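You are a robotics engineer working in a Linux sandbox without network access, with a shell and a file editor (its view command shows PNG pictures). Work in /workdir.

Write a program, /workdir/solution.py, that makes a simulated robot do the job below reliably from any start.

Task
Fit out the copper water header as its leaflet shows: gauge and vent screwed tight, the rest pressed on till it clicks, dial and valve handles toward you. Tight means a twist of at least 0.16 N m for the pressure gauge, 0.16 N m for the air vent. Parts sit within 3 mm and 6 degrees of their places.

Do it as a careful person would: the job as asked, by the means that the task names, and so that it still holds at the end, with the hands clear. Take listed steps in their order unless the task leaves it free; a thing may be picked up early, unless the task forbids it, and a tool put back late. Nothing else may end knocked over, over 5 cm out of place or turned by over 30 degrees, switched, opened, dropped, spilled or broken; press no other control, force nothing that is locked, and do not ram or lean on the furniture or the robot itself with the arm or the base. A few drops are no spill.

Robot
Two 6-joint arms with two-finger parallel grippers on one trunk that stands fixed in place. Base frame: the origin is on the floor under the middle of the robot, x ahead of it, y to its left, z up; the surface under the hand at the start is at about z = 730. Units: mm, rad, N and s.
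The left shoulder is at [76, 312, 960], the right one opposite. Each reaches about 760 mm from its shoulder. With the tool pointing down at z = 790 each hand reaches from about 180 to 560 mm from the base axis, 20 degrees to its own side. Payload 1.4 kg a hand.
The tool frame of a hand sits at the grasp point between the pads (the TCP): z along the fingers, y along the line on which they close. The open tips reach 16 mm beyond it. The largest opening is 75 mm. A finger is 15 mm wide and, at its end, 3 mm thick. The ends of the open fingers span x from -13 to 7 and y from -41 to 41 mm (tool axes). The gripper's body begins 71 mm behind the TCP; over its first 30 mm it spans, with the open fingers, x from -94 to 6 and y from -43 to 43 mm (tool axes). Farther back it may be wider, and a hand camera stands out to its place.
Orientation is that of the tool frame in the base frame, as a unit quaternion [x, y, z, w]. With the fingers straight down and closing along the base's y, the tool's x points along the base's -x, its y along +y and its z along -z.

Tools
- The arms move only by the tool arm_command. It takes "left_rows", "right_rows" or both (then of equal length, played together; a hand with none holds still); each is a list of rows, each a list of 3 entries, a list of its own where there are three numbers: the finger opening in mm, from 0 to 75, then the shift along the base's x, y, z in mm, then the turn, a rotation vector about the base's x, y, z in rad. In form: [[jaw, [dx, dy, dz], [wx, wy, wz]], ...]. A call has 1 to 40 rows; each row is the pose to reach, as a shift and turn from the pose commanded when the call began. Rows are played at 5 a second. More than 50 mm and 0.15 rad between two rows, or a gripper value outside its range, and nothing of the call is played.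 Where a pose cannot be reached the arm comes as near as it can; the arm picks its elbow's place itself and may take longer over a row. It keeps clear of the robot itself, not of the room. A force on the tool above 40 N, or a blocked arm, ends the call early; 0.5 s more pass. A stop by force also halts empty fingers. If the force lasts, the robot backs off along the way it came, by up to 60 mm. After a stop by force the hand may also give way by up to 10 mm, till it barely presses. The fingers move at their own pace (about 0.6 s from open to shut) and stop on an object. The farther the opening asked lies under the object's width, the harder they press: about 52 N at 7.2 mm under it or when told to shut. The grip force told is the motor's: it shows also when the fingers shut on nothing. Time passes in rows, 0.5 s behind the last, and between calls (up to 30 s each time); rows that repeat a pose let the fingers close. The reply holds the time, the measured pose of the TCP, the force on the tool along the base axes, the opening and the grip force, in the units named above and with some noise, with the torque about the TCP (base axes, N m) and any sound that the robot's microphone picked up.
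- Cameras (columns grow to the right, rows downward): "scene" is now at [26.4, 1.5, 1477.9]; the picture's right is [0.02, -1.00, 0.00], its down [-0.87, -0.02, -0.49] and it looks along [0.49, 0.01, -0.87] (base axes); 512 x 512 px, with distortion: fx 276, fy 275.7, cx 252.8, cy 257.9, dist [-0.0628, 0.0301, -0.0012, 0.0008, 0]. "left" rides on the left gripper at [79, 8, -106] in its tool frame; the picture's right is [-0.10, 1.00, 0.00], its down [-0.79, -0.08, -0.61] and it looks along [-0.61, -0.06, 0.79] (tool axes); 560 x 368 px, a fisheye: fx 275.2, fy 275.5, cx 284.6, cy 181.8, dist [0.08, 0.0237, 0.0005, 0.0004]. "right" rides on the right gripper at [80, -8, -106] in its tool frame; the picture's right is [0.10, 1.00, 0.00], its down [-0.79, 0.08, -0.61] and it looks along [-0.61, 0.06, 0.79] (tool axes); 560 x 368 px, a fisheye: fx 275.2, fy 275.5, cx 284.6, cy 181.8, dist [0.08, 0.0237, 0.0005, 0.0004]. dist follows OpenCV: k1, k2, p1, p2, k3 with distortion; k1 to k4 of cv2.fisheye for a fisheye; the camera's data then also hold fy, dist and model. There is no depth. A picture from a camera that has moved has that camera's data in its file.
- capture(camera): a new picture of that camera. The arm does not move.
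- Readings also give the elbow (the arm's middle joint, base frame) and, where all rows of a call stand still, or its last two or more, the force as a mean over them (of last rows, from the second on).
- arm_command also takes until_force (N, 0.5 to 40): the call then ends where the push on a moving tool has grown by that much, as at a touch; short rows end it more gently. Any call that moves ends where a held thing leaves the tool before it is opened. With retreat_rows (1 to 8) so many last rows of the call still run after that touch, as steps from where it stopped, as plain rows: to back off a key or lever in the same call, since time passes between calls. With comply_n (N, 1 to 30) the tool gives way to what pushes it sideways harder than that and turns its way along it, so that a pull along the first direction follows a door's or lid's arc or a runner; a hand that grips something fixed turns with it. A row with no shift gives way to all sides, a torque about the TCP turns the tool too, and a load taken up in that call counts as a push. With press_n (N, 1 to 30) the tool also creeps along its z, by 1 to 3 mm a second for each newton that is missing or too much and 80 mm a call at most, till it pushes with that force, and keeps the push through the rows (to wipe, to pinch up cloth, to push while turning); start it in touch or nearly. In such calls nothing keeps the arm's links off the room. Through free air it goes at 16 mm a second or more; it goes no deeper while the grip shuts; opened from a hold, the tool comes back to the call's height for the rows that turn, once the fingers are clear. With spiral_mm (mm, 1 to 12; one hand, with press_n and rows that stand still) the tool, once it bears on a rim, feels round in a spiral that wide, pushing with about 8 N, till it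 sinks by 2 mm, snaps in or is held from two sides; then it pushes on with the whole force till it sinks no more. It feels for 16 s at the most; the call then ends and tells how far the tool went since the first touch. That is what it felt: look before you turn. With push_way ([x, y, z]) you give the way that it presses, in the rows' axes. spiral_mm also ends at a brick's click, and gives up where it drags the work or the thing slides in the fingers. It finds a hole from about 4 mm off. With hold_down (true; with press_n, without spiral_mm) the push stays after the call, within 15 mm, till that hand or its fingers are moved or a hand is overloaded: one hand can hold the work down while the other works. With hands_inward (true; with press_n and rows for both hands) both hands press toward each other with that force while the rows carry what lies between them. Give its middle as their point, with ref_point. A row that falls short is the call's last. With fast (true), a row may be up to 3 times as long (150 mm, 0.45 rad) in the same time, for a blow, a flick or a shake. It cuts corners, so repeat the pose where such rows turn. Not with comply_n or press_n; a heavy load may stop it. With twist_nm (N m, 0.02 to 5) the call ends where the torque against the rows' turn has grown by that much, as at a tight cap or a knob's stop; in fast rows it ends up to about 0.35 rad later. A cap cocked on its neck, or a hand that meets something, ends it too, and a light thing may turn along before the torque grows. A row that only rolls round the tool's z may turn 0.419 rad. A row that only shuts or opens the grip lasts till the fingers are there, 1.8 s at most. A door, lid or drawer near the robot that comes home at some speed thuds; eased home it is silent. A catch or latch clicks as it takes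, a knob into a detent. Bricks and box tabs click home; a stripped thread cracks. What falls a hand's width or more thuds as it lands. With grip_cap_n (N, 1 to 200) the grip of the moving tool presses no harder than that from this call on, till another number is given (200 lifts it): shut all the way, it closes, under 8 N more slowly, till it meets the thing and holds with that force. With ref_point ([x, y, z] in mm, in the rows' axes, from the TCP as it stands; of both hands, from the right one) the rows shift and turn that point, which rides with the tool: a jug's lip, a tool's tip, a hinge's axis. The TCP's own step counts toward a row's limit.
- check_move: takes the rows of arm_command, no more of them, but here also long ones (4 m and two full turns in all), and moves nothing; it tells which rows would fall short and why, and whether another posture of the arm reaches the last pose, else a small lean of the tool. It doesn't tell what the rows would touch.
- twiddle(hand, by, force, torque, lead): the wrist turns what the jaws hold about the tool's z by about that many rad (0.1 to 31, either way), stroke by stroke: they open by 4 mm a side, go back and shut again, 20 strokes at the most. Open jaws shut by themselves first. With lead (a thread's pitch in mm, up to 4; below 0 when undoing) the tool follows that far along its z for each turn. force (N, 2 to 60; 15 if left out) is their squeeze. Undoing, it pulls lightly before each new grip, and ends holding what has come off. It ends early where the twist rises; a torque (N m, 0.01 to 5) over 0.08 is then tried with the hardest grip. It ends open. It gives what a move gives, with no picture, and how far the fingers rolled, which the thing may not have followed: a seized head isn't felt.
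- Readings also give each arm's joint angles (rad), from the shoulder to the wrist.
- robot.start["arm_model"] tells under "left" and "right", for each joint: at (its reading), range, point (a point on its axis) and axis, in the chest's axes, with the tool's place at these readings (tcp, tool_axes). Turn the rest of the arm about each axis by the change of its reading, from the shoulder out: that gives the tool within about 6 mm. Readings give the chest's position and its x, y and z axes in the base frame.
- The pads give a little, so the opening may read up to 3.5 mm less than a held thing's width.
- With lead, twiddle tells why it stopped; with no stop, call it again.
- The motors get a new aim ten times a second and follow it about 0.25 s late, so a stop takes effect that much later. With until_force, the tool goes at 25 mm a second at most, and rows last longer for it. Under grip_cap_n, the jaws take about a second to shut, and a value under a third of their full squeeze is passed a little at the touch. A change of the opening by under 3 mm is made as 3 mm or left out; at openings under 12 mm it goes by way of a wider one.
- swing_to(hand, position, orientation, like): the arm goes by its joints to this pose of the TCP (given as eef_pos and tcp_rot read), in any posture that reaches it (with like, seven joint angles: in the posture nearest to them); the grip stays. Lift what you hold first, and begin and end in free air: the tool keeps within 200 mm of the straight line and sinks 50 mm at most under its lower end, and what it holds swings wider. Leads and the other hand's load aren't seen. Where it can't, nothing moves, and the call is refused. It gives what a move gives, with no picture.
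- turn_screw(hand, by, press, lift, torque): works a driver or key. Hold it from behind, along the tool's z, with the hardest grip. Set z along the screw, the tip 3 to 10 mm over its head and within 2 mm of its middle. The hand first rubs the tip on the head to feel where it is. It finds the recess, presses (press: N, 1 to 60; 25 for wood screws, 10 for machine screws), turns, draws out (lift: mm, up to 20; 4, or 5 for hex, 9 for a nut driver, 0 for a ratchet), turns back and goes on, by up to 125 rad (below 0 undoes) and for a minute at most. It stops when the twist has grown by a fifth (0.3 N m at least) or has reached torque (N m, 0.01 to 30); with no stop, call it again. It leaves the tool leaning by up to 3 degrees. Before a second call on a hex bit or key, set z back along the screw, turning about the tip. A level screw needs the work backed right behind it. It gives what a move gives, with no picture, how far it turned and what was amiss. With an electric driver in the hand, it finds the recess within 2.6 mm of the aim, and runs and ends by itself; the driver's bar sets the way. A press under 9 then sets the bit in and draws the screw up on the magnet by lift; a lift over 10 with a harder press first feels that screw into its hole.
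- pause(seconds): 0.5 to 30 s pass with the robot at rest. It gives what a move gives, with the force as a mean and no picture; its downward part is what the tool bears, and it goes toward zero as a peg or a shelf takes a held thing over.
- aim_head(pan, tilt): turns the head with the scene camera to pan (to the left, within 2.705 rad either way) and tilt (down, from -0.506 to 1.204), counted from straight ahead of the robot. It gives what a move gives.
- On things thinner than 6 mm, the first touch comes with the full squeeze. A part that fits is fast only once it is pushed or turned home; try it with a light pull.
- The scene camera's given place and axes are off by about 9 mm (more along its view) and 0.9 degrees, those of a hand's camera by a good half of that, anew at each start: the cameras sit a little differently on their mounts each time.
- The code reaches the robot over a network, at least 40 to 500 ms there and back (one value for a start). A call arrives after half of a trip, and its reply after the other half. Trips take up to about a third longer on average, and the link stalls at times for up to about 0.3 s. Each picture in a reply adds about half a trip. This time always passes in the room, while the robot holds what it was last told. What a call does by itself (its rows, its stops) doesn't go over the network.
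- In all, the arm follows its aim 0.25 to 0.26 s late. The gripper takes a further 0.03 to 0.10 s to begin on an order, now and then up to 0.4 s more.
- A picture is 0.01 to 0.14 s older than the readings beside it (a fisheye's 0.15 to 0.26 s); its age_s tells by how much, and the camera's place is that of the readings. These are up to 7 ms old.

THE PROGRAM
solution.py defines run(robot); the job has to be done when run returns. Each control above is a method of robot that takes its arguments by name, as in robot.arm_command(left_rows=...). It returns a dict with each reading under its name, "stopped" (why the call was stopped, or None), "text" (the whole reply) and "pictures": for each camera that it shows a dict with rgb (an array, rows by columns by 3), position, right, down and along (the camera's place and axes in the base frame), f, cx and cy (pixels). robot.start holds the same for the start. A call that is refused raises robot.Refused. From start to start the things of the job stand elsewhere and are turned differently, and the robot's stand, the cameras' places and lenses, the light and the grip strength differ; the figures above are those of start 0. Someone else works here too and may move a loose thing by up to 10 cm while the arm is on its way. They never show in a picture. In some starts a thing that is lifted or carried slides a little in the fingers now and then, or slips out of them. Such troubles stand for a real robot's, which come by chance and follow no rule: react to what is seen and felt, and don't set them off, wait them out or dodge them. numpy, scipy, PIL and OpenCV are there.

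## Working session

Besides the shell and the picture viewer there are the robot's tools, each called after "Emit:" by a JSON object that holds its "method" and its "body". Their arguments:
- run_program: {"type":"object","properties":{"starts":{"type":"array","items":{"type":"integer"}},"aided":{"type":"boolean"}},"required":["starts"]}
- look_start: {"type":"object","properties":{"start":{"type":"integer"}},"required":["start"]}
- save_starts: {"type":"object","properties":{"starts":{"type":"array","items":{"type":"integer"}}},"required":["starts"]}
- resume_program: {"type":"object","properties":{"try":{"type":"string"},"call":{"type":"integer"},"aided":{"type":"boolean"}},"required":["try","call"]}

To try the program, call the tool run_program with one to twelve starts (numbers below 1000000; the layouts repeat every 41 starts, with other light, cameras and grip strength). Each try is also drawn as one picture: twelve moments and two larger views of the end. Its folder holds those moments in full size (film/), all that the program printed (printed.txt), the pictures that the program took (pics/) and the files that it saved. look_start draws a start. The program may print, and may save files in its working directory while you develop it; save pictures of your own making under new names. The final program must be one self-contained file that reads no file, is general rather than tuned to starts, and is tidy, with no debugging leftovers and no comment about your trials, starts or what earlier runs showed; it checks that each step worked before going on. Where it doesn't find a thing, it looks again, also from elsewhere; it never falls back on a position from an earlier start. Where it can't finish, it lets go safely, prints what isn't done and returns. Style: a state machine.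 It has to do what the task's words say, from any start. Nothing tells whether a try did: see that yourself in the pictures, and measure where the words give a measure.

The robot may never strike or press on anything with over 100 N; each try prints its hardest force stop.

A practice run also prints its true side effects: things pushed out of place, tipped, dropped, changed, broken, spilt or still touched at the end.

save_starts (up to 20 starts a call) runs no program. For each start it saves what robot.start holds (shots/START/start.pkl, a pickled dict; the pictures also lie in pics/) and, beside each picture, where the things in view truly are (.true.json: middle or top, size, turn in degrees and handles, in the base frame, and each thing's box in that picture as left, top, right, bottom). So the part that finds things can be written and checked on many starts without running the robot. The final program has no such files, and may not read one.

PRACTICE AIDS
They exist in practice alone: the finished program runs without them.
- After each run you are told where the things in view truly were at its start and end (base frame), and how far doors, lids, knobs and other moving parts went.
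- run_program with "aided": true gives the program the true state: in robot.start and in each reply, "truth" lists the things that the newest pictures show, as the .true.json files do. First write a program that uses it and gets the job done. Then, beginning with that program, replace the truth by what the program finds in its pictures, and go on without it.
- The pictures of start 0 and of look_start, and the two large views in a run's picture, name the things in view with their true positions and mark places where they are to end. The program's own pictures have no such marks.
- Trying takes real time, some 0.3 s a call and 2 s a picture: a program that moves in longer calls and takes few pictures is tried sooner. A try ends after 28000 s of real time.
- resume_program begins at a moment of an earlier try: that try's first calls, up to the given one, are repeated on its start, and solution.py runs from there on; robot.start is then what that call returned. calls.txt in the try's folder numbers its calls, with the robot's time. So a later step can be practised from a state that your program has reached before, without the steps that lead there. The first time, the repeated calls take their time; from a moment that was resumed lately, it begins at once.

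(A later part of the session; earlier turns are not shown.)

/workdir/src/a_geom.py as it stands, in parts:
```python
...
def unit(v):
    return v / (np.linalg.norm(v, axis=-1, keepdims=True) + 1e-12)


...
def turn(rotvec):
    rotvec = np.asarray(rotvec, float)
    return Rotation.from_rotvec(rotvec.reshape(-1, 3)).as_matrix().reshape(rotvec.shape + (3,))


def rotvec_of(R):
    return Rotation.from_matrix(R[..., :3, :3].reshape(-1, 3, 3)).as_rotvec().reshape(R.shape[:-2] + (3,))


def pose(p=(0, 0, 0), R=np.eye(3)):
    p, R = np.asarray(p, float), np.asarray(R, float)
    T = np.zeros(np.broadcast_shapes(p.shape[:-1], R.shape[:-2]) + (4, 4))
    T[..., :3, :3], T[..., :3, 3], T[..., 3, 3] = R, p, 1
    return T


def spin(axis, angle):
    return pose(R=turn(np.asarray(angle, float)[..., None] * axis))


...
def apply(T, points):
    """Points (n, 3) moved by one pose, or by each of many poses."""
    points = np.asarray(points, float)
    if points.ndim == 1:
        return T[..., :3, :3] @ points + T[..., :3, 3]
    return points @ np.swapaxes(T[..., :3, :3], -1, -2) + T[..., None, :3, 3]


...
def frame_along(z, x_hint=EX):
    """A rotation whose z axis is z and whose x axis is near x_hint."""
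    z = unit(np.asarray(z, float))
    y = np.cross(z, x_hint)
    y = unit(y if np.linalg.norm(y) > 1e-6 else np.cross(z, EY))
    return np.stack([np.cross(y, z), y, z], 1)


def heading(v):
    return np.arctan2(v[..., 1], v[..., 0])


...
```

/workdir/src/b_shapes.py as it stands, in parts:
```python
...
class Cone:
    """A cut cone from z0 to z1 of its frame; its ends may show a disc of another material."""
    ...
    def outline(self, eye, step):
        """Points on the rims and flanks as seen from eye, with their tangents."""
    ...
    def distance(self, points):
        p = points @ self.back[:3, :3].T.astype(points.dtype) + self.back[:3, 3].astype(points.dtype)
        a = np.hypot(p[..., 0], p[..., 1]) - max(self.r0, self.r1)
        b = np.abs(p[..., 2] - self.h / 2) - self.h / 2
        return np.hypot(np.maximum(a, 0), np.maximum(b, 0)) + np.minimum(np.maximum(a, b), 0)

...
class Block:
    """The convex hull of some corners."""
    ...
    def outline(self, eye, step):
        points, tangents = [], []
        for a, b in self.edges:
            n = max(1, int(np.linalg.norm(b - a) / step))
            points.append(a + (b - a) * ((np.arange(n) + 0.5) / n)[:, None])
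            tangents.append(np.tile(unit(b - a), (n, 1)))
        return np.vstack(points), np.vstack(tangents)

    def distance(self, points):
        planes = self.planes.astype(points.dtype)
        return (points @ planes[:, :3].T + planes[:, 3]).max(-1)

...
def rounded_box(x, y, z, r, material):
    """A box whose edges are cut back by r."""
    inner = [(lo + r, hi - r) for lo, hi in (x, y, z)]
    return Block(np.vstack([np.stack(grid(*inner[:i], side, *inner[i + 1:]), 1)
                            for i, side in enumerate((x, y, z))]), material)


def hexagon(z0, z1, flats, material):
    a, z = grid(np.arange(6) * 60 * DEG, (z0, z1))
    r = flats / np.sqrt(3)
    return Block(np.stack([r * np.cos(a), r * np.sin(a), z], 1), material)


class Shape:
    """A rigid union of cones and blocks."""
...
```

View /workdir/v/a.png

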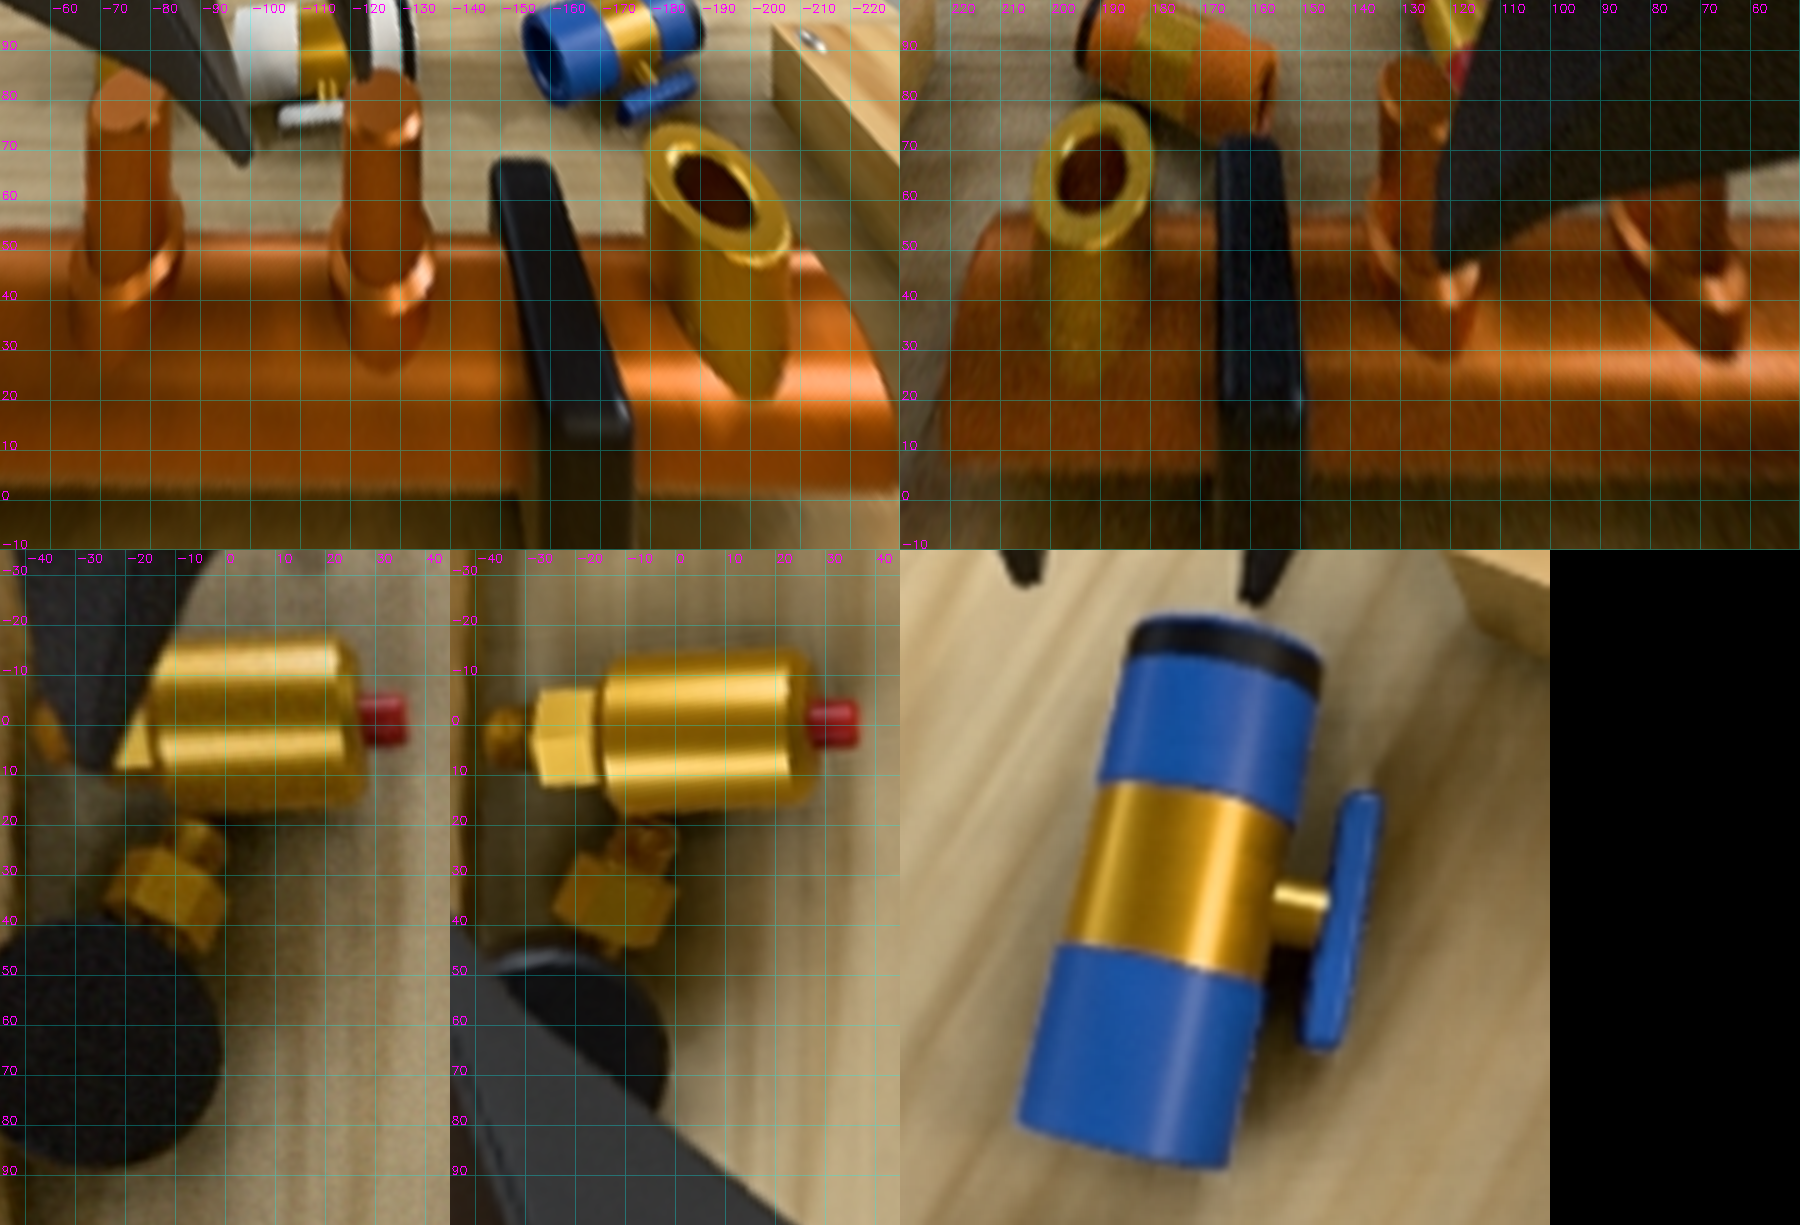

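```bash
cd /workdir; cat > src/c_things.py <<'E'
# --------------------------------------------------------------------------
# The kit.  A part's frame sits at its lower end, z along it, x toward its handle or dial.
# The header's frame sits on the bench under its middle, y toward the gauge's end.
# --------------------------------------------------------------------------

BENCH_Z = 730.0
STUB_TOP, SOCKET_TOP = 80.0, 64.0


def valve_shape(colour):
    return Shape([Cone(0, 4.5, 13, 13, BLACK, ends=((8, BORE), None)), Cone(4.5, 22, 13, 13, colour),
                  Cone(22, 42, 13, 13, BRASS), Cone(42, 64, 13, 13, colour, ends=(None, (8, BORE))),
                  Cone(12, 19.5, 3.5, 3.5, BRASS, pose([0, 0, 32], frame_along(EX, EZ))),
                  rounded_box((19, 23), (-4, 4), (16, 48), 1, colour)])


def pipe_shape(colour):
    return Shape([Cone(0, 90, 8, 8, colour, ends=((6, BORE), (6, BORE)))])


def cap_shape():
    return Shape([Cone(0, 4.5, 13, 13, BLACK, ends=((8, BORE), None)), Cone(4.5, 27, 13, 13, BRASS),
                  Cone(27, 30, 13, 10, BRASS)])


def vent_shape():
    return Shape([Cone(0, 9, 6, 6, BRASS), hexagon(9, 20, 19, BRASS), Cone(20, 23, 13, 16, BRASS),
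                  Cone(23, 60, 16, 16, BRASS), Cone(60, 64, 16, 12, BRASS), Cone(64, 72, 5, 5, RED)])


def gauge_shape():
    case = pose([0, 0, 51], frame_along(EX, EZ))
    return Shape([Cone(0, 9, 6, 6, BRASS), hexagon(9, 20, 19, BRASS), Cone(20, 29, 5, 5, BRASS),
                  Cone(-11, -9.5, 22.5, 24, BLACK, case), Cone(-9.5, 9.5, 24, 24, BLACK, case),
                  Cone(9.5, 11, 24, 22.5, BLACK, case, (None, (21, DIAL)))])


def header_shape():
    solids = [Cone(-212, 212, 14, 14, COPPER, pose([0, 0, 32], frame_along(EY)))]
    for y in range(-125, 126, 50):
        at = pose([0, y, 0])
        solids += [Cone(38, 50, 10, 10, COPPER, at), Cone(50, STUB_TOP - 1, 7.5, 7.5, COPPER, at),
                   Cone(STUB_TOP - 1, STUB_TOP, 7.5, 6.5, COPPER, at)]
    for side in (1, -1):
        solids += [Cone(38, SOCKET_TOP, 12, 12, BRASS, pose([0, 190 * side, 0]), (None, (7, BORE))),
                   rounded_box((-18, 18), (158 * side - 6, 158 * side + 6), (10, 50), 1.5, BLACK)]
    return Shape(solids)


HEADER = header_shape()
TIMBER = Shape([box((-33, 33), (-222, 222), (0, 12), WOOD), box((-125, 85), (268, 302), (0, 40), WOOD),
                box((-90, 85), (-292, -258), (0, 40), WOOD)])
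LEAFLET = Shape([Block([[x, y, z] for x, z in ((-97, 0), (97, 0), (0, 265)) for y in (-210, 210)], PAPER)])
OTHER_KIT = Shape([box((-200, 260), (372, 800), (0, 34), OTHER), box((-200, 260), (440, 800), (0, 70), OTHER),
                   box((180, 500), (372, 800), (0, 265), OTHER)])
E
cat > src/d_camera.py <<'E'
# --------------------------------------------------------------------------
# Cameras
# --------------------------------------------------------------------------

class Lens:
    """Maps between pixels and directions in the camera's frame (x right, y down, z ahead)."""

    def __init__(self, picture):
        self.focal = np.array([picture["f"], picture["fy"]], float)
        self.middle = np.array([picture["cx"], picture["cy"]], float)
        self.dist, self.fisheye = np.asarray(picture["dist"], float), picture["model"] == "fisheye"
        self.size = np.array(picture["rgb"].shape[1::-1])

    def _bend(self, x, y):
        k, r2 = self.dist, x * x + y * y
        if self.fisheye:
            gain = 1 + r2 * (k[0] + r2 * (k[1] + r2 * (k[2] + r2 * k[3])))
            return np.stack([x * gain, y * gain], -1)
        gain = 1 + r2 * (k[0] + r2 * (k[1] + r2 * k[4]))
        return np.stack([x * gain + 2 * k[2] * x * y + k[3] * (r2 + 2 * x * x),
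                         y * gain + 2 * k[3] * x * y + k[2] * (r2 + 2 * y * y)], -1)

    def pixels(self, points):
        x, y, z = points[..., 0], points[..., 1], points[..., 2]
        if self.fisheye:
            r = np.hypot(x, y) + 1e-9
            scale = np.arctan2(r, z) / r
        else:
            scale = 1 / np.maximum(z, 0.3 * np.hypot(x, y) + 1e-6)
        return self._bend(x * scale, y * scale) * self.focal + self.middle

    def rays(self, pixels):
        goal = (np.asarray(pixels, float) - self.middle) / self.focal
        p = goal.copy()
        for _ in range(8):
            p += 0.85 * (goal - self._bend(p[..., 0], p[..., 1]))
        if self.fisheye:
            a = np.linalg.norm(p, axis=-1, keepdims=True) + 1e-9
            return np.concatenate([p * np.sin(a) / a, np.cos(a)], -1)
        return unit(np.concatenate([p, np.ones_like(p[..., :1])], -1))

    def inside(self, pixels, margin=0):
        return ((pixels >= margin) & (pixels <= self.size - 1 - margin)).all(-1)


def stated_pose(picture):
    axes = np.array([picture["right"], picture["down"], picture["along"]], float).T
    return pose(picture["position"], Rotation.from_matrix(axes).as_matrix())
E
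cat > src/g_kinematics.py <<'E'
# --------------------------------------------------------------------------
# The arms: kinematics, their bulk, and paths that keep it clear of the room.
# --------------------------------------------------------------------------

SIGN = {"left": 1, "right": -1}
JOINT_LOW = np.array([-2.583, -1.536, 0.035, -1.536, 0.035, -2.059])
JOINT_HIGH = np.array([3.019, 2.059, 3.054, 1.536, 3.107, 2.059])
UPPER_ARM, FOREARM, FOREARM_KINK = 264.0, np.hypot(245, 60), np.arctan2(60, 245)
WRIST_LINK, HAND_LENGTH, HAND_OFFSET = 74.0, 166.3, 44.0
OPEN = 75.0


def shoulder(side):
    return np.array([60.0, 300.0 * SIGN[side], 960.0])


def links(side, q):
    """Frames of the six links and of the tool; q may hold many postures."""
    s, q = SIGN[side], np.asarray(q, float)
    base = pose(shoulder(side)) @ spin(EZ, -s * q[..., 0])
    upper = base @ pose([20, 0, 0]) @ spin(EY, q[..., 1])
    fore = upper @ pose([0, 0, UPPER_ARM]) @ spin(EY, q[..., 2] - np.pi / 2)
    wrist = fore @ pose([245, 0, 60]) @ spin(EY, q[..., 3])
    swivel = wrist @ pose([WRIST_LINK, 0, 0]) @ spin(EZ, s * (q[..., 4] - np.pi / 2))
    roll = swivel @ spin(EX, -s * q[..., 5])
    tool = roll @ pose([HAND_LENGTH, 0, -HAND_OFFSET], np.array([-EZ, EY, EX]).T)
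    return base, upper, fore, wrist, swivel, roll, tool


def forward(side, q):
    return links(side, q)[-1]


def inverse(side, T):
    """Postures for tool poses, and the room (rad) that each leaves to the nearest limit."""
    s = SIGN[side]
    x, y, z = T[..., :3, 0], T[..., :3, 1], T[..., :3, 2]
    w = T[..., :3, 3] - HAND_LENGTH * z - HAND_OFFSET * x - shoulder(side)
    azimuth = heading(w)
    cos, sin = np.cos(azimuth), np.sin(azimuth)
    pitch = np.arctan2(-z[..., 2], z[..., 0] * cos + z[..., 1] * sin)
    pitch = np.where(pitch < -2, pitch + 2 * np.pi, pitch)
    swivel = np.arcsin(np.clip(z[..., 1] * cos - z[..., 0] * sin, -1, 1))
    out = np.hypot(w[..., 0], w[..., 1]) - 20 - WRIST_LINK * np.cos(pitch)
    up = w[..., 2] + WRIST_LINK * np.sin(pitch)
    span = np.hypot(out, up)
    bend = np.arccos(np.clip((span ** 2 - UPPER_ARM ** 2 - FOREARM ** 2) / (2 * UPPER_ARM * FOREARM), -1, 1))
    lean = np.arctan2(out, up) - np.arctan2(FOREARM * np.sin(bend), UPPER_ARM + FOREARM * np.cos(bend))
    top = np.stack([np.sin(pitch) * cos, np.sin(pitch) * sin, np.cos(pitch)], -1)
    roll = np.arctan2((top * y).sum(-1), -(top * x).sum(-1))
    elbow = bend + FOREARM_KINK
    q = np.stack([-s * azimuth, lean, elbow, pitch - lean - elbow + np.pi / 2, np.pi / 2 + s * swivel, -s * roll], -1)
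    room = np.minimum(q - JOINT_LOW, JOINT_HIGH - q).min(-1)
    room = np.minimum(room, (UPPER_ARM + FOREARM - span) / 150)
    return q, np.minimum(room, 1.25 - np.abs(swivel))


def tool_axes(azimuth, tilt, roll=0.0):
    """The fingers lean by tilt from straight down toward azimuth; with no roll the camera is underneath."""
    down = pose(R=np.diag([-1.0, 1, -1]))
    return spin(EZ, azimuth) @ spin(EY, -np.asarray(tilt)) @ down @ spin(EZ, roll)


FINGER = np.array([[5, 0, 16], [-3, 0, 16], [5, 3, 16], [-3, 3, 16], [5, 0, -60], [5, 32, -60],
                   [-62, 0, -56], [-62, 14, -56]], float)


def finger_corners(opening, which):
    return (FINGER + [0, opening / 2, 0]) * [1, which, 1]


def hand_balls(opening):
    """Balls (centres in the tool's frame, radii) that cover the hand."""
    balls = []
    for z in (15, 11, 6, 0, -7, -15, -24, -34, -45, -56):
        back, thick = np.interp(z, (-56, 16), (-62, -3)), np.interp(z, (-60, 0, 16), (32, 7, 3))
        for x in np.linspace(back + 1, 4, 2 + int((4 - back) / 12)):
            outer = max(thick * np.interp(x, (-62, 4), (0.5, 1)) - 1, 1)
            balls += [[x, s * (opening / 2 + y), z, 1 + (16 - z) / 30] for s in (1, -1) for y in {1, outer}]
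    balls += [[x, s * (opening / 2 + 22), -62, 12] for x in (-86, -65, -45, -25, -5) for s in (1, -1)]
    balls += [[x, y, -78, 20] for x in (-80, -57, -34, -12) for y in (-28, 0, 28)]
    balls += [[-44, 0, z, 34] for z in (-110, -140, -175)]
    balls += [[x, 0, -124, 12] for x in (0, 20, 40, 60)] + [[85, y, -116, 20] for y in (-8, 8)]
    balls = np.array(balls, float)
    return balls[:, :3], balls[:, 3]


LINK_BALLS = {1: np.array([[0, 0, z, 52] for z in (130, 200, 264)], float),
              2: np.array([[x, 0, 55, 48] for x in (0, 60, 120, 180, 245)], float),
              3: np.array([[35, 0, 0, 42], [66, 0, 50, 46], [66, 0, 72, 46]], float)}


class Room:
    """What an arm has to keep clear of: the bench and some (shape, pose) pairs."""

    REACH = 45.0

    def __init__(self, things):
        self.solids = []
        for shape, T in things:
            for solid in shape.solids:
                points = apply(T, solid.corners if isinstance(solid, Block) else solid.outline(EX * 1e4, 6)[0])
                self.solids.append((solid, inv(T).astype(np.float32), points.min(0), points.max(0)))

    def gaps(self, centres, radii):
        """The free space round balls, up to REACH."""
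        points = centres.reshape(-1, 3).astype(np.float32)
        r = np.broadcast_to(radii, centres.shape[:-1]).ravel().astype(np.float32)
        gap = np.minimum(points[:, 2] - BENCH_Z - r, self.REACH)
        x, y, z = np.ascontiguousarray(points.T)
        bottom, wide = z - r - self.REACH, r + self.REACH
        for solid, back, low, high in self.solids:
            near = np.flatnonzero(bottom < high[2])
            for c, lo, hi in ((y, low[1], high[1]), (x, low[0], high[0])):
                near = near[np.abs(c[near] - np.float32((lo + hi) / 2)) < np.float32((hi - lo) / 2) + wide[near]]
            if len(near):
                gap[near] = np.minimum(gap[near], solid.distance(apply(back, points[near])) - r[near])
        return gap.reshape(centres.shape[:-1])

    def clearance(self, side, q, opening, load=None):
        """The least gap between the room and the arm in postures q; load: balls that the hand carries."""
        frames = links(side, q)
        centres, radii = hand_balls(opening)
        if load is not None:
            centres, radii = np.vstack([centres, load[0]]), np.concatenate([radii, load[1]])
        centres = [apply(frames[-1], centres)] + [apply(frames[i], b[:, :3]) for i, b in LINK_BALLS.items()]
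        radii = np.concatenate([radii] + [b[:, 3] for b in LINK_BALLS.values()])
        centres = np.concatenate(centres, -2)
        trunk = np.hypot(centres[..., 0] + 20, centres[..., 1]) - 90 - radii
        return np.minimum(self.gaps(centres, radii), trunk).min(-1)


def between(side, q0, q1, spacing):
    """Postures from q0 (left out) to q1 such that the hand goes about spacing mm from one to the next."""
    T = forward(side, np.linspace(q0, q1, 9))
    way = np.linalg.norm(np.diff(T[:, :3, 3], axis=0), axis=1).sum()
    swing = np.linalg.norm(rotvec_of(inv(T[:-1]) @ T[1:]), axis=1).sum()
    return np.linspace(q0, q1, 2 + int(max(way, 290 * swing) / spacing))[1:]


def plan_path(side, room, q0, q1, opening, load=None, margin=22.0):
    """Postures to pass from q0 to q1, or None.  Near its ends the path may be as tight as they are."""
    ends = np.array([q0, q1])
    tight, places = room.clearance(side, ends, opening, load), forward(side, ends)

    def free(a, b):
        qs = between(side, a, b, 22)
        T = forward(side, qs)[:, None]
        away = np.linalg.norm(T[..., :3, 3] - places[:, :3, 3], axis=-1)
        away = away + 60 * np.linalg.norm(rotvec_of(inv(places) @ T), axis=-1)
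        need = np.minimum((tight - 2 + 0.2 * away).min(1), margin)
        return (room.clearance(side, qs, opening, load) >= need).all()

    if free(q0, q1):
        return [q1]
    rng = np.random.default_rng(1)
    raised = [inverse(side, pose([0, 0, up]) @ places @ pose([0, 0, -back]))
              for up, back in ((50, 0), (0, 60), (60, 50), (120, 0), (100, 100), (0, 140), (180, 60))]
    near = np.vstack([q[ok > 0.02] for q, ok in raised] + [np.empty((0, 6))])
    share = rng.random((500, 1))
    wide = q0 * share + q1 * (1 - share) + rng.normal(size=(500, 6)) * [0.25, 0.35, 0.35, 0.35, 0.25, 0.3]
    wide[:, 1] -= 0.25
    back, ok = inverse(side, forward(side, wide))
    vias = np.vstack([near, wide[(ok > 0.04) & (np.abs(back - wide).max(1) < 0.01)]])
    vias = vias[room.clearance(side, vias, opening, load) > margin]
    weight = np.array([2.0, 2.0, 1.6, 1.0, 0.8, 0.6])

    def length(a, b):
        return np.linalg.norm((a - b) * weight, axis=-1)

    starts, goals = [], []
    for via in vias[np.argsort(length(vias, q0) + length(vias, q1))][:90]:
        leaves, arrives = free(q0, via), free(via, q1)
        if leaves and arrives:
            return [via, q1]
        pairs = [(via, b) for b in goals[:4]] if leaves else [(a, via) for a in starts[:4]] if arrives else []
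        for a, b in pairs:
            if free(a, b):
                return [a, b, q1]
        starts += [via] * bool(leaves)
        goals += [via] * bool(arrives)
    return None
E
cat > dev.py <<'E'
"""dev loader: executes the src files into this namespace"""
import glob as _g, pickle, time, sys, os, json
for _f in sorted(_g.glob('/workdir/src/*.py')): exec(compile(open(_f).read(),_f,'exec'))
np.set_printoptions(precision=2,suppress=True,linewidth=170)
def qof(r,h): return np.delete(np.array(r[h+'_joint angles']),2)
def Tof(r,h): return pose(r[h+'_eef_pos'],Rotation.from_quat(r[h+'_tcp_rot']).as_matrix())
def load(run):
    return pickle.load(open(_g.glob(f'/workdir/runs/{run}*')[0]+'/log.pkl','rb'))
def start_truth(s):
    T={}
    for c in ['scene','left','right']:
        for t in json.load(open(f'/workdir/shots/{s%41}/pics/000_{c}.true.json'))['things']: T[(t['name'],tuple(t['centre']))]=t
    return list(T.values())
def header_from_truth(tr):
    d={t['name']:np.array(t['centre']) for t in tr}
    u=unit(d['orange pipe']-d['blue pipe']); T=pose([*d['blue pipe'][:2],730])@spin(EZ,heading(u))
    return T@pose([95,-285,0])
E
python3 - <<'E'
from dev import *
P=load('006')['pics']
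for p in P[:7]:
    h=p['cam']
    if h=='scene': continue
    s=p['state'];T=Tof(s,h);print(h,(forward(h,qof(s,h))-T)[:3,3],np.abs((forward(h,qof(s,h))-T)[:3,:3]).max(),inverse(h,T)[0]-qof(s,h))
    print((inv(T)@stated_pose(p))[:3].round(4).tolist())
print(header_from_truth(start_truth(21)), [t for t in start_truth(21) if 'pipe' in t['name'] or 'leaf' in t['name']])
for s in range(41):
    tr=start_truth(s);H=header_from_truth(tr)
    for t in tr:
        if t['name']=='leaflet': print(s,apply(inv(H),t['centre']),t['yaw'],t['size'],end='|')
H=header_from_truth(start_truth(0));room=Room([(HEADER,H),(TIMBER,H),(OTHER_KIT,H),(LEAFLET,pose([764,86,730])@spin(EZ,8*DEG))])
print(len(hand_balls(75)[0]))
q=np.random.rand(2000,6)*(JOINT_HIGH-JOINT_LOW)*.3+[-.5,0,1,0,1,-1]
t=time.time();c=room.clearance('left',q,75);print(time.time()-t)
a=inverse('right',pose([420,-100,760])@tool_axes(0,0))[0];b=inverse('right',pose([590,-150,760])@tool_axes(0,0.6))[0]
t=time.time();print(room.clearance('right',np.array([a,b]),40),plan_path('right',room,a,b,40),time.time()-t)
E
```

```text
left [ 0.18 -0.03 -0.18] 0.0013875263917886294 [ 0. -0.  0. -0.  0.  0.]
[[-0.0957, -0.7882, -0.6079, 78.1097], [0.9954, -0.0742, -0.0604, 8.2734], [0.0025, -0.6109, 0.7917, -104.036]]
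left [-0.19 -0.03 -0.  ] 0.0018368687399320516 [ 0.  0. -0.  0.  0. -0.]
[[-0.0962, -0.7871, -0.6093, 78.1394], [0.9954, -0.0765, -0.0583, 8.2116], [-0.0007, -0.6121, 0.7908, -104.9166]]
left [-0.09 -0.03 -0.  ] 0.0018368687399320516 [ 0.  0. -0.  0.  0. -0.]
[[-0.0958, -0.7871, -0.6093, 78.2103], [0.9954, -0.0761, -0.0582, 8.2749], [-0.0006, -0.6121, 0.7908, -104.8857]]
left [-0.09 -0.03  0.1 ] 0.0018368687399320516 [ 0.  0. -0.  0.  0. -0.]
[[-0.0956, -0.7871, -0.6094, 78.1736], [0.9954, -0.0759, -0.058, 8.2191], [-0.0006, -0.6122, 0.7907, -105.0103]]
right [ 0.49  0.29 -0.17] 0.0020840708100280433 [ 0. -0.  0.  0.  0.  0.]
[[0.0981, -0.7878, -0.6081, 79.6191], [0.9952, 0.0772, 0.0605, -7.1756], [-0.0007, -0.6111, 0.7915, -105.5875]]
right [-0.11 -0.06 -0.04] 0.001586120523578094 [ 0. -0.  0. -0.  0. -0.]
[[0.0964, -0.7859, -0.6107, 78.7399], [0.9953, 0.0752, 0.0602, -7.8487], [-0.0014, -0.6137, 0.7895, -106.457]]
[[   0.71    0.71    0.    275.65]
 [  -0.71    0.71    0.   -445.7 ]
 [   0.      0.      1.    730.  ]
 [   0.      0.      0.      1.  ]] [{'name': 'red pipe', 'centre': [481.0, -248.0, 781.0], 'size': [16.0, 16.0, 90.0], 'yaw': 45.0, 'tilt': 0, 'foot_top_z': [736.0, 826.0], 'box': [328, 192, 346, 232]}, {'name': 'blue pipe', 'centre': [410.0, -177.0, 781.0], 'size': [16.0, 16.0, 90.0], 'yaw': 45.0, 'tilt': 0, 'foot_top_z': [736.0, 826.0], 'box': [383, 157, 409, 197]}, {'name': 'white pipe', 'centre': [445.0, -212.0, 781.0], 'size': [16.0, 16.0, 90.0], 'yaw': 45.0, 'tilt': 0, 'foot_top_z': [736.0, 826.0]}, {'name': 'orange pipe', 'centre': [516.0, -283.0, 781.0], 'size': [16.0, 16.0, 90.0], 'yaw': 45.0, 'tilt': 0, 'foot_top_z': [736.0, 826.0], 'box': [304, 206, 318, 246]}, {'name': 'leaflet', 'centre': [507.0, -625.0, 863.0], 'size': [420.0, 193.0, 265.0],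 'yaw': -134.0, 'tilt': 0, 'foot_top_z': [730.0, 995.0], 'box': [-67, 46, 243, 387]}]
2 [292.  88. 133.] -80.0 [420.0, 193.0, 265.0]|11 [314. -53. 133.] -77.0 [420.0, 193.0, 265.0]|13 [265. 102. 133.] -79.0 [420.0, 193.0, 265.0]|16 [313.  -5. 133.] -94.0 [420.0, 193.0, 265.0]|20 [280. -51. 133.] -91.0 [420.0, 193.0, 265.0]|21 [290.37  36.81 133.  ] -134.0 [420.0, 193.0, 265.0]|36 [220. -62. 133.] -90.0 [420.0, 193.0, 265.0]|37 [283. -88. 133.] -88.0 [420.0, 193.0, 265.0]|195
0.1300363540649414
[ 0.   14.33] [array([0.45, 0.79, 1.33, 0.84, 1.43, 0.55]), array([0.47, 0.74, 1.19, 0.58, 1.64, 0.18]), array([0.31, 0.96, 1.37, 0.23, 1.74, 0.26])] 0.26427745819091797
```

```bash
cd /workdir; cat > xrig.py <<'E'
from dev import *
MOUNT={h:pose([79.5,8*s,-106],Rotation.from_matrix(np.array([[-0.096*s,-0.787,-0.609],[0.9953,-0.076*s,-0.059*s],[0,-0.612,0.791]])).as_matrix()) for h,s in SIGN.items()}
PARK={h:np.array([-1.65*s*s,-0.1,1.75,1.3,np.pi/2,0])*[1,1,1,1,1,1] for h,s in SIGN.items()}
class X:
    def __init__(s,robot): s.robot=robot; s.r=robot.start; s.log=[]; s.jaw={h:min(75,s.r[h+'_grip_width']) for h in SIGN}; s.pics=[]; s.room=Room([])
    def T(s,h): return Tof(s.r,h)
    def q(s,h): return inverse(h,s.T(h))[0]
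    def call(s,name,**k):
        r=getattr(s.robot,name)(**k)
        if 'time_s' in r: s.r=r
        s.log.append((name,k,{a:b for a,b in r.items() if a!='pictures'})); return r
    def extra(s,r): return {k:v for k,v in r.items() if not k.startswith(('left_','right_','chest','head','truth','pictures','text','time_s','stopped (','stops so')) and 'joints allow' not in k and v is not None}
    def rows(s,h,Ts):
        T0=s.T(h); return [[float(s.jaw[h]),(T[:3,3]-T0[:3,3]).tolist(),rotvec_of(T[:3,:3]@T0[:3,:3].T).tolist()] for T in Ts]
    def play(s,h,Ts,**kw):
        Ts=list(Ts)
        while Ts:
            T0=s.T(h); n=min(len(Ts),40)
            big=[i for i in range(n) if np.linalg.norm(rotvec_of(Ts[i][:3,:3]@T0[:3,:3].T))>2.6]
            if big: n=big[0]
            r=s.call('arm_command',**{h+'_rows':s.rows(h,Ts[:n])},**kw); Ts=Ts[n:]
            if r['stopped']: break
        return r
    def path(s,h,q1,load=None,margin=22):
        P=plan_path(h,s.room,s.q(h),q1,s.jaw[h],load,margin)
        if P is None: return None
        qs=np.vstack([between(h,a,b,36) for a,b in zip([s.q(h)]+P[:-1],P)]+[P[-1]]*2)
        r=s.play(h,forward(h,qs))
        if s.extra(r): s.show(h,'path',forward(h,q1))
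        return r
    def goto(s,h,T,**kw):
        q,ok=inverse(h,T)
        if ok<0: print('unreachable',ok,q); return None
        r=s.path(h,q,**kw)
        if r is None: print('no path')
        return r
    def line(s,h,T,step=30,hold=1,tag='line',**kw):
        T0=s.T(h); d=T[:3,3]-T0[:3,3]; w=rotvec_of(T[:3,:3]@T0[:3,:3].T)
        n=int(max(np.linalg.norm(d)/step,np.linalg.norm(w)/0.13))+1
        r=s.play(h,[pose(T0[:3,3]+d*f,turn(w*f)@T0[:3,:3]) for f in list(np.arange(1,n+1)/n)+[1]*hold],**kw)
        if tag: s.show(h,tag,T)
        return r
    def show(s,h,tag,T=None):
        r=s.r; M=s.T(h)
        print(len(s.log),tag,h[0],M[:3,3].round(1),'' if T is None else f'err {(M-T)[:3,3].round(1)} {(rotvec_of(M[:3,:3]@T[:3,:3].T)/DEG).round(1)}','F',r[h+'_force'],'M',r[h+'_moment'],'w',r[h+'_grip_width'],r[h+'_grasp_force'],s.extra(r) or '')
    def grip(s,h,jaw,tag='grip',**kw):
        s.jaw[h]=jaw; r=s.call('arm_command',**{h+'_rows':[[jaw,[0,0,0],[0,0,0]]]*2},**kw)
        if tag: s.show(h,tag)
        return r
    def cap(s,c,tag=''):
        r=s.call('capture',camera=c); p=dict(r['pictures'][c]); p.update(cam=c,tag=tag,truth=r.get('truth'),state={k:v for k,v in s.r.items() if k not in('pictures','text','truth')}); s.pics.append(p); return p
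    def save(s): pickle.dump(dict(pics=s.pics,log=s.log,start=s.robot.start),open('log.pkl','wb'))
    def setup(s):
        """aided: park, look, build the room"""
        s.H=H=header_from_truth(s.robot.start['truth'])
        s.room=Room([(HEADER,H),(TIMBER,H),(OTHER_KIT,H),(Shape([box((150,500),(-400,400),(0,265),PAPER)]),H)])
        for h in SIGN: s.path(h,PARK[h])
        s.call('aim_head',pan=float(heading(H[:3,3])),tilt=0.95)
        s.truth=s.cap('scene','survey')['truth']
        L=[t for t in s.truth if t['name']=='leaflet']
        s.things=[(HEADER,H),(TIMBER,H),(OTHER_KIT,H)]
        s.things+=[(LEAFLET,pose([*t['centre'][:2],730])@spin(EZ,(t['yaw']+90)*DEG)) for t in L] or [(Shape([box((150,500),(-400,400),(0,265),PAPER)]),H)]
        s.things+=[(pipe_shape(RED),H@pose([x,285,6])) for x in(-95,-45,5,55)]
        s.room=Room(s.things)
E
cat > collect.py <<'E'
from xrig import *
def run(robot,N=14):
    x=X(robot); x.setup(); H=x.H
    rng=np.random.default_rng(int(robot.start['pictures']['scene']['f']*100))
    parts=[t for t in x.truth if any(k in t['name'] for k in('valve','cap','gauge','vent'))]
    print(len(parts),[t['name'] for t in x.truth if 'leaf' in t['name']])
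    x.room=Room(x.things+[(Shape([Cone(0,t['foot_top_z'][1]-725,40,40,0)]),pose([*t['centre'][:2],730])) for t in parts])
    targets=[np.array(t['centre']) for t in parts]*2+[apply(H,[0,y,70]) for y in(-190,-125,-75,-25,25,75,125,190)]+[apply(H,[-20,285,70])]*2+[apply(H,[0,-275,40])]
    for h in SIGN:
        n=0
        for it in range(3000):
            t=targets[rng.integers(len(targets))]
            az=heading(t-shoulder(h))+rng.normal()*0.5
            T=pose(t)@tool_axes(az,rng.uniform(-10,55)*DEG,rng.normal()*0.8)@pose([rng.normal()*15-15,rng.normal()*15,-rng.choice([35,50,70,100,140,180])])
            q,ok=inverse(h,T); jaw=float(rng.choice([75,60,45,26,16]))
            if ok<0.05 or x.room.clearance(h,q,75)<16: continue
            x.jaw[h]=75.
            P=plan_path(h,x.room,x.q(h),q,75)
            if P is None: continue
            x.jaw[h]=jaw
            qs=np.vstack([between(h,a,b,36) for a,b in zip([x.q(h)]+P[:-1],P)]+[P[-1]]*3)
            r=x.play(h,forward(h,qs))
            if x.extra(r): x.show(h,'path',T)
            x.cap(h); n+=1
            if n==N//2: x.cap('scene')
            if n>=N: break
        x.jaw[h]=75.; x.path(h,PARK[h])
    x.save()
E
cat > solution.py <<'E'
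import sys; sys.path.insert(0,'/workdir')
import collect
def run(robot): collect.run(robot,30)
E
```

```text
(no output)
```

Emit:
{"method": "run_program", "body": {"starts": [0,1,21], "aided": true}}

```text
start 0: the program ran to its end; ended at 255 s after 134 calls; force stops 0; side effects: none; picture: runs/007_start0/film.png
truly, at the start (base frame, mm): red valve middle [587.0, 54.0, 741.0], turned -91.0 degrees; red pipe middle [515.0, 265.0, 781.0], turned 90.0 degrees; blue valve middle [604.0, -237.0, 741.0], turned -159.0 degrees; blue pipe middle [415.0, 265.0, 781.0], turned 90.0 degrees; white valve middle [597.0, -128.0, 741.0], turned -172.0 degrees; white pipe middle [465.0, 265.0, 781.0], turned 90.0 degrees; orange valve middle [587.0, 157.0, 741.0], turned -24.0 degrees; orange pipe middle [565.0, 265.0, 781.0], turned 90.0 degrees; stop cap middle [602.0, -58.0, 745.0], turned -147.0 degrees; stop cap middle [432.0, -202.0, 745.0], turned -142.0 degrees; pressure gauge middle [451.0, 19.0, 746.0], turned 155.0 degrees; air vent middle [431.0, -34.0, 746.0], turned 1.0 degrees; clear cover middle [370.0, 557.0, 746.0], turned -90.0 degrees; thumb nut middle [405.0, 385.0, 737.0], turned 90.0 degrees; thumb nut middle [475.0, 385.0, 737.0], turned 90.0 degrees; turntable base middle [485.0, 557.0, 758.0], turned -90.0 degrees
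truly, at the end (base frame, mm): red valve middle [587.0, 54.0, 741.0], turned -91.0 degrees; red pipe middle [515.0, 265.0, 781.0], turned 90.0 degrees; blue valve middle [604.0, -237.0, 741.0], turned -159.0 degrees; blue pipe middle [415.0, 265.0, 781.0], turned 90.0 degrees; white valve middle [597.0, -128.0, 741.0], turned -172.0 degrees; white pipe middle [465.0, 265.0, 781.0], turned 90.0 degrees; orange valve middle [587.0, 157.0, 741.0], turned -24.0 degrees; orange pipe middle [565.0, 265.0, 781.0], turned 90.0 degrees; stop cap middle [602.0, -58.0, 745.0], turned -147.0 degrees; stop cap middle [432.0, -202.0, 745.0], turned -142.0 degrees; pressure gauge middle [451.0, 19.0, 746.0], turned 155.0 degrees; air vent middle [431.0, -34.0, 746.0], turned 1.0 degrees; clear cover middle [370.0, 557.0, 746.0], turned -90.0 degrees
8 []

start 1: the program ran to its end; ended at 253 s after 128 calls; force stops 0; side effects: none; picture: runs/007_start1/film.png
truly, at the start (base frame, mm): red valve middle [395.0, 143.0, 741.0], turned -44.0 degrees; red pipe middle [565.0, 165.0, 781.0], turned 90.0 degrees; blue valve middle [653.0, -122.0, 741.0], turned 4.0 degrees; blue pipe middle [465.0, 165.0, 781.0], turned 90.0 degrees; white valve middle [401.0, -183.0, 741.0], turned 163.0 degrees; white pipe middle [515.0, 165.0, 781.0], turned 90.0 degrees; orange valve middle [386.0, 19.0, 741.0], turned -179.0 degrees; orange pipe middle [615.0, 165.0, 781.0], turned 90.0 degrees; stop cap middle [390.0, -111.0, 745.0], turned -4.0 degrees; stop cap middle [517.0, -443.0, 745.0], turned 35.0 degrees; pressure gauge middle [630.0, -182.0, 749.0], turned -86.0 degrees; air vent middle [486.0, -112.0, 746.0], turned -88.0 degrees; clear cover middle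 [420.0, 457.0, 746.0], turned -90.0 degrees; thumb nut middle [455.0, 285.0, 737.0], turned 90.0 degrees; turntable base middle [535.0, 457.0, 758.0], turned -90.0 degrees; thumb nut middle [525.0, 285.0, 737.0], turned 90.0 degrees
truly, at the end (base frame, mm): red valve middle [395.0, 143.0, 741.0], turned -44.0 degrees; red pipe middle [565.0, 165.0, 781.0], turned 90.0 degrees; blue valve middle [653.0, -122.0, 741.0], turned 4.0 degrees; blue pipe middle [465.0, 165.0, 781.0], turned 90.0 degrees; white valve middle [401.0, -183.0, 741.0], turned 163.0 degrees; white pipe middle [515.0, 165.0, 781.0], turned 90.0 degrees; orange valve middle [386.0, 19.0, 741.0], turned -179.0 degrees; orange pipe middle [615.0, 165.0, 781.0], turned 90.0 degrees; stop cap middle [390.0, -111.0, 745.0], turned -4.0 degrees; stop cap middle [517.0, -443.0, 745.0], turned 35.0 degrees; pressure gauge middle [630.0, -182.0, 749.0], turned -86.0 degrees; air vent middle [486.0, -112.0, 746.0], turned -88.0 degrees
8 []

start 21: the program crashed; ended at 119 s after 56 calls; force stops 0; side effects: none; picture: runs/007_start21/film.png
truly, at the start (base frame, mm): red valve middle [426.0, -475.0, 741.0], turned -114.0 degrees; red pipe middle [481.0, -248.0, 781.0], turned 45.0 degrees; blue valve middle [302.0, -325.0, 741.0], turned 151.0 degrees; blue pipe middle [410.0, -177.0, 781.0], turned 45.0 degrees; white valve middle [468.0, -365.0, 741.0], turned 121.0 degrees; white pipe middle [445.0, -212.0, 781.0], turned 45.0 degrees; orange valve middle [331.0, -179.0, 741.0], turned 58.0 degrees; orange pipe middle [516.0, -283.0, 781.0], turned 45.0 degrees; stop cap middle [367.0, -515.0, 745.0], turned -82.0 degrees; stop cap middle [232.0, -371.0, 745.0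], turned -120.0 degrees; pressure gauge middle [243.0, -518.0, 779.0], turned -167.0 degrees; air vent middle [299.0, -545.0, 746.0], turned -87.0 degrees; thumb nut middle [488.0, -85.0, 737.0], turned 45.0 degrees; thumb nut middle [537.0, -134.0, 737.0], turned 45.0 degrees; clear cover middle [585.0, 62.0, 746.0], turned -135.0 degrees; leaflet middle [507.0, -625.0, 863.0], turned -134.0 degrees
truly, at the end (base frame, mm): red valve middle [426.0, -475.0, 741.0], turned -114.0 degrees; red pipe middle [481.0, -248.0, 781.0], turned 45.0 degrees; blue valve middle [302.0, -325.0, 741.0], turned 151.0 degrees; blue pipe middle [410.0, -177.0, 781.0], turned 45.0 degrees; white valve middle [468.0, -365.0, 741.0], turned 121.0 degrees; white pipe middle [445.0, -212.0, 781.0], turned 45.0 degrees; orange valve middle [331.0, -179.0, 741.0], turned 58.0 degrees; orange pipe middle [516.0, -283.0, 781.0], turned 45.0 degrees; stop cap middle [367.0, -515.0, 745.0], turned -82.0 degrees; stop cap middle [232.0, -371.0, 745.0], turned -120.0 degrees; pressure gauge middle [243.0, -518.0, 779.0], turned -167.0 degrees; air vent middle [299.0, -545.0, 746.0], turned -87.0 degrees; thumb nut middle [488.0, -85.0, 737.0], turned 45.0 degrees; thumb nut middle [537.0, -134.0, 737.0], turned 45.0 degrees; clear cover middle [585.0, 62.0, 746.0], turned -135.0 degrees; red crank middle [610.0, -218.0, 745.0], turned -135.0 degrees
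8 []
20 path l [ 213.8 -310.6  837.3] err [2.7 4.3 7.8] [0.5 0.7 1.4] F [-0.6, 8.1, 5.5] M [0.45, 0.32, -0.18] w 26.5 0.1 {'left hand out of reach, approached as far as the arm can': "row 8 (row 8: the arm would meet the robot's body; short by 8.0 mm and 0.035 rad)"}
22 path l [ 216.  -309.8  836.9] err [-95.2 -60.4  17.1] [ -6.9   3.9 -14.6] F [-1.6, 4.7, 2.8] M [0.23, 0.17, -0.09] w 75.0 0.1 {'left hand out of reach, approached as far as the arm can': "row 1 (row 1: the arm would meet the robot's body; short by 28.0 mm and 0.07 rad)"}
37 path l [ 256.2 -172.4  847.7] err [ 10.2 -55.   13.4] [ 13.   -2.6 -22.1] F [2.8, -2.4, 3.7] M [0.34, 0.44, -0.29] w 44.8 0.1 {'left hand out of reach, approached as far as the arm can': "row 7 (row 7: the arm would meet the robot's body; short by 8.0 mm and 0.07 rad)"}
Traceback (most recent call last):
  File "solution.py", line 3, in run
    def run(robot): collect.run(robot,30)
                    ~~~~~~~~~~~^^^^^^^^^^
  File "/workdir/collect.py", line 22, in run
    r=x.play(h,forward(h,qs))
  File "/workdir/xrig.py", line 21, in play
    r=s.call('arm_command',**{h+'_rows':s.rows(h,Ts[:n])},**kw); Ts=Ts[n:]
  File "/workdir/xrig.py", line 9, in call
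    r=getattr(s.robot,name)(**k)
Refused: row 1 steps farther than a row can; nothing moved
```

```bash
cd /workdir; ls runs; cat runs/00[789]*/printed.txt | cut -c1-250 | head -20
```

```text
002_start1
005_start0
006_start0
007_start0
007_start1
007_start21
8 []
8 []
8 []
20 path l [ 213.8 -310.6  837.3] err [2.7 4.3 7.8] [0.5 0.7 1.4] F [-0.6, 8.1, 5.5] M [0.45, 0.32, -0.18] w 26.5 0.1 {'left hand out of reach, approached as far as the arm can': "row 8 (row 8: the arm would meet the robot's body; short by 8.0 mm and 
22 path l [ 216.  -309.8  836.9] err [-95.2 -60.4  17.1] [ -6.9   3.9 -14.6] F [-1.6, 4.7, 2.8] M [0.23, 0.17, -0.09] w 75.0 0.1 {'left hand out of reach, approached as far as the arm can': "row 1 (row 1: the arm would meet the robot's body; short by
37 path l [ 256.2 -172.4  847.7] err [ 10.2 -55.   13.4] [ 13.   -2.6 -22.1] F [2.8, -2.4, 3.7] M [0.34, 0.44, -0.29] w 44.8 0.1 {'left hand out of reach, approached as far as the arm can': "row 7 (row 7: the arm would meet the robot's body; short by
Traceback (most recent call last):
  File "solution.py", line 3, in run
    def run(robot): collect.run(robot,30)
                    ~~~~~~~~~~~^^^^^^^^^^
  File "/workdir/collect.py", line 22, in run
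    r=x.play(h,forward(h,qs))
  File "/workdir/xrig.py", line 21, in play
    r=s.call('arm_command',**{h+'_rows':s.rows(h,Ts[:n])},**kw); Ts=Ts[n:]
  File "/workdir/xrig.py", line 9, in call
    r=getattr(s.robot,name)(**k)
```

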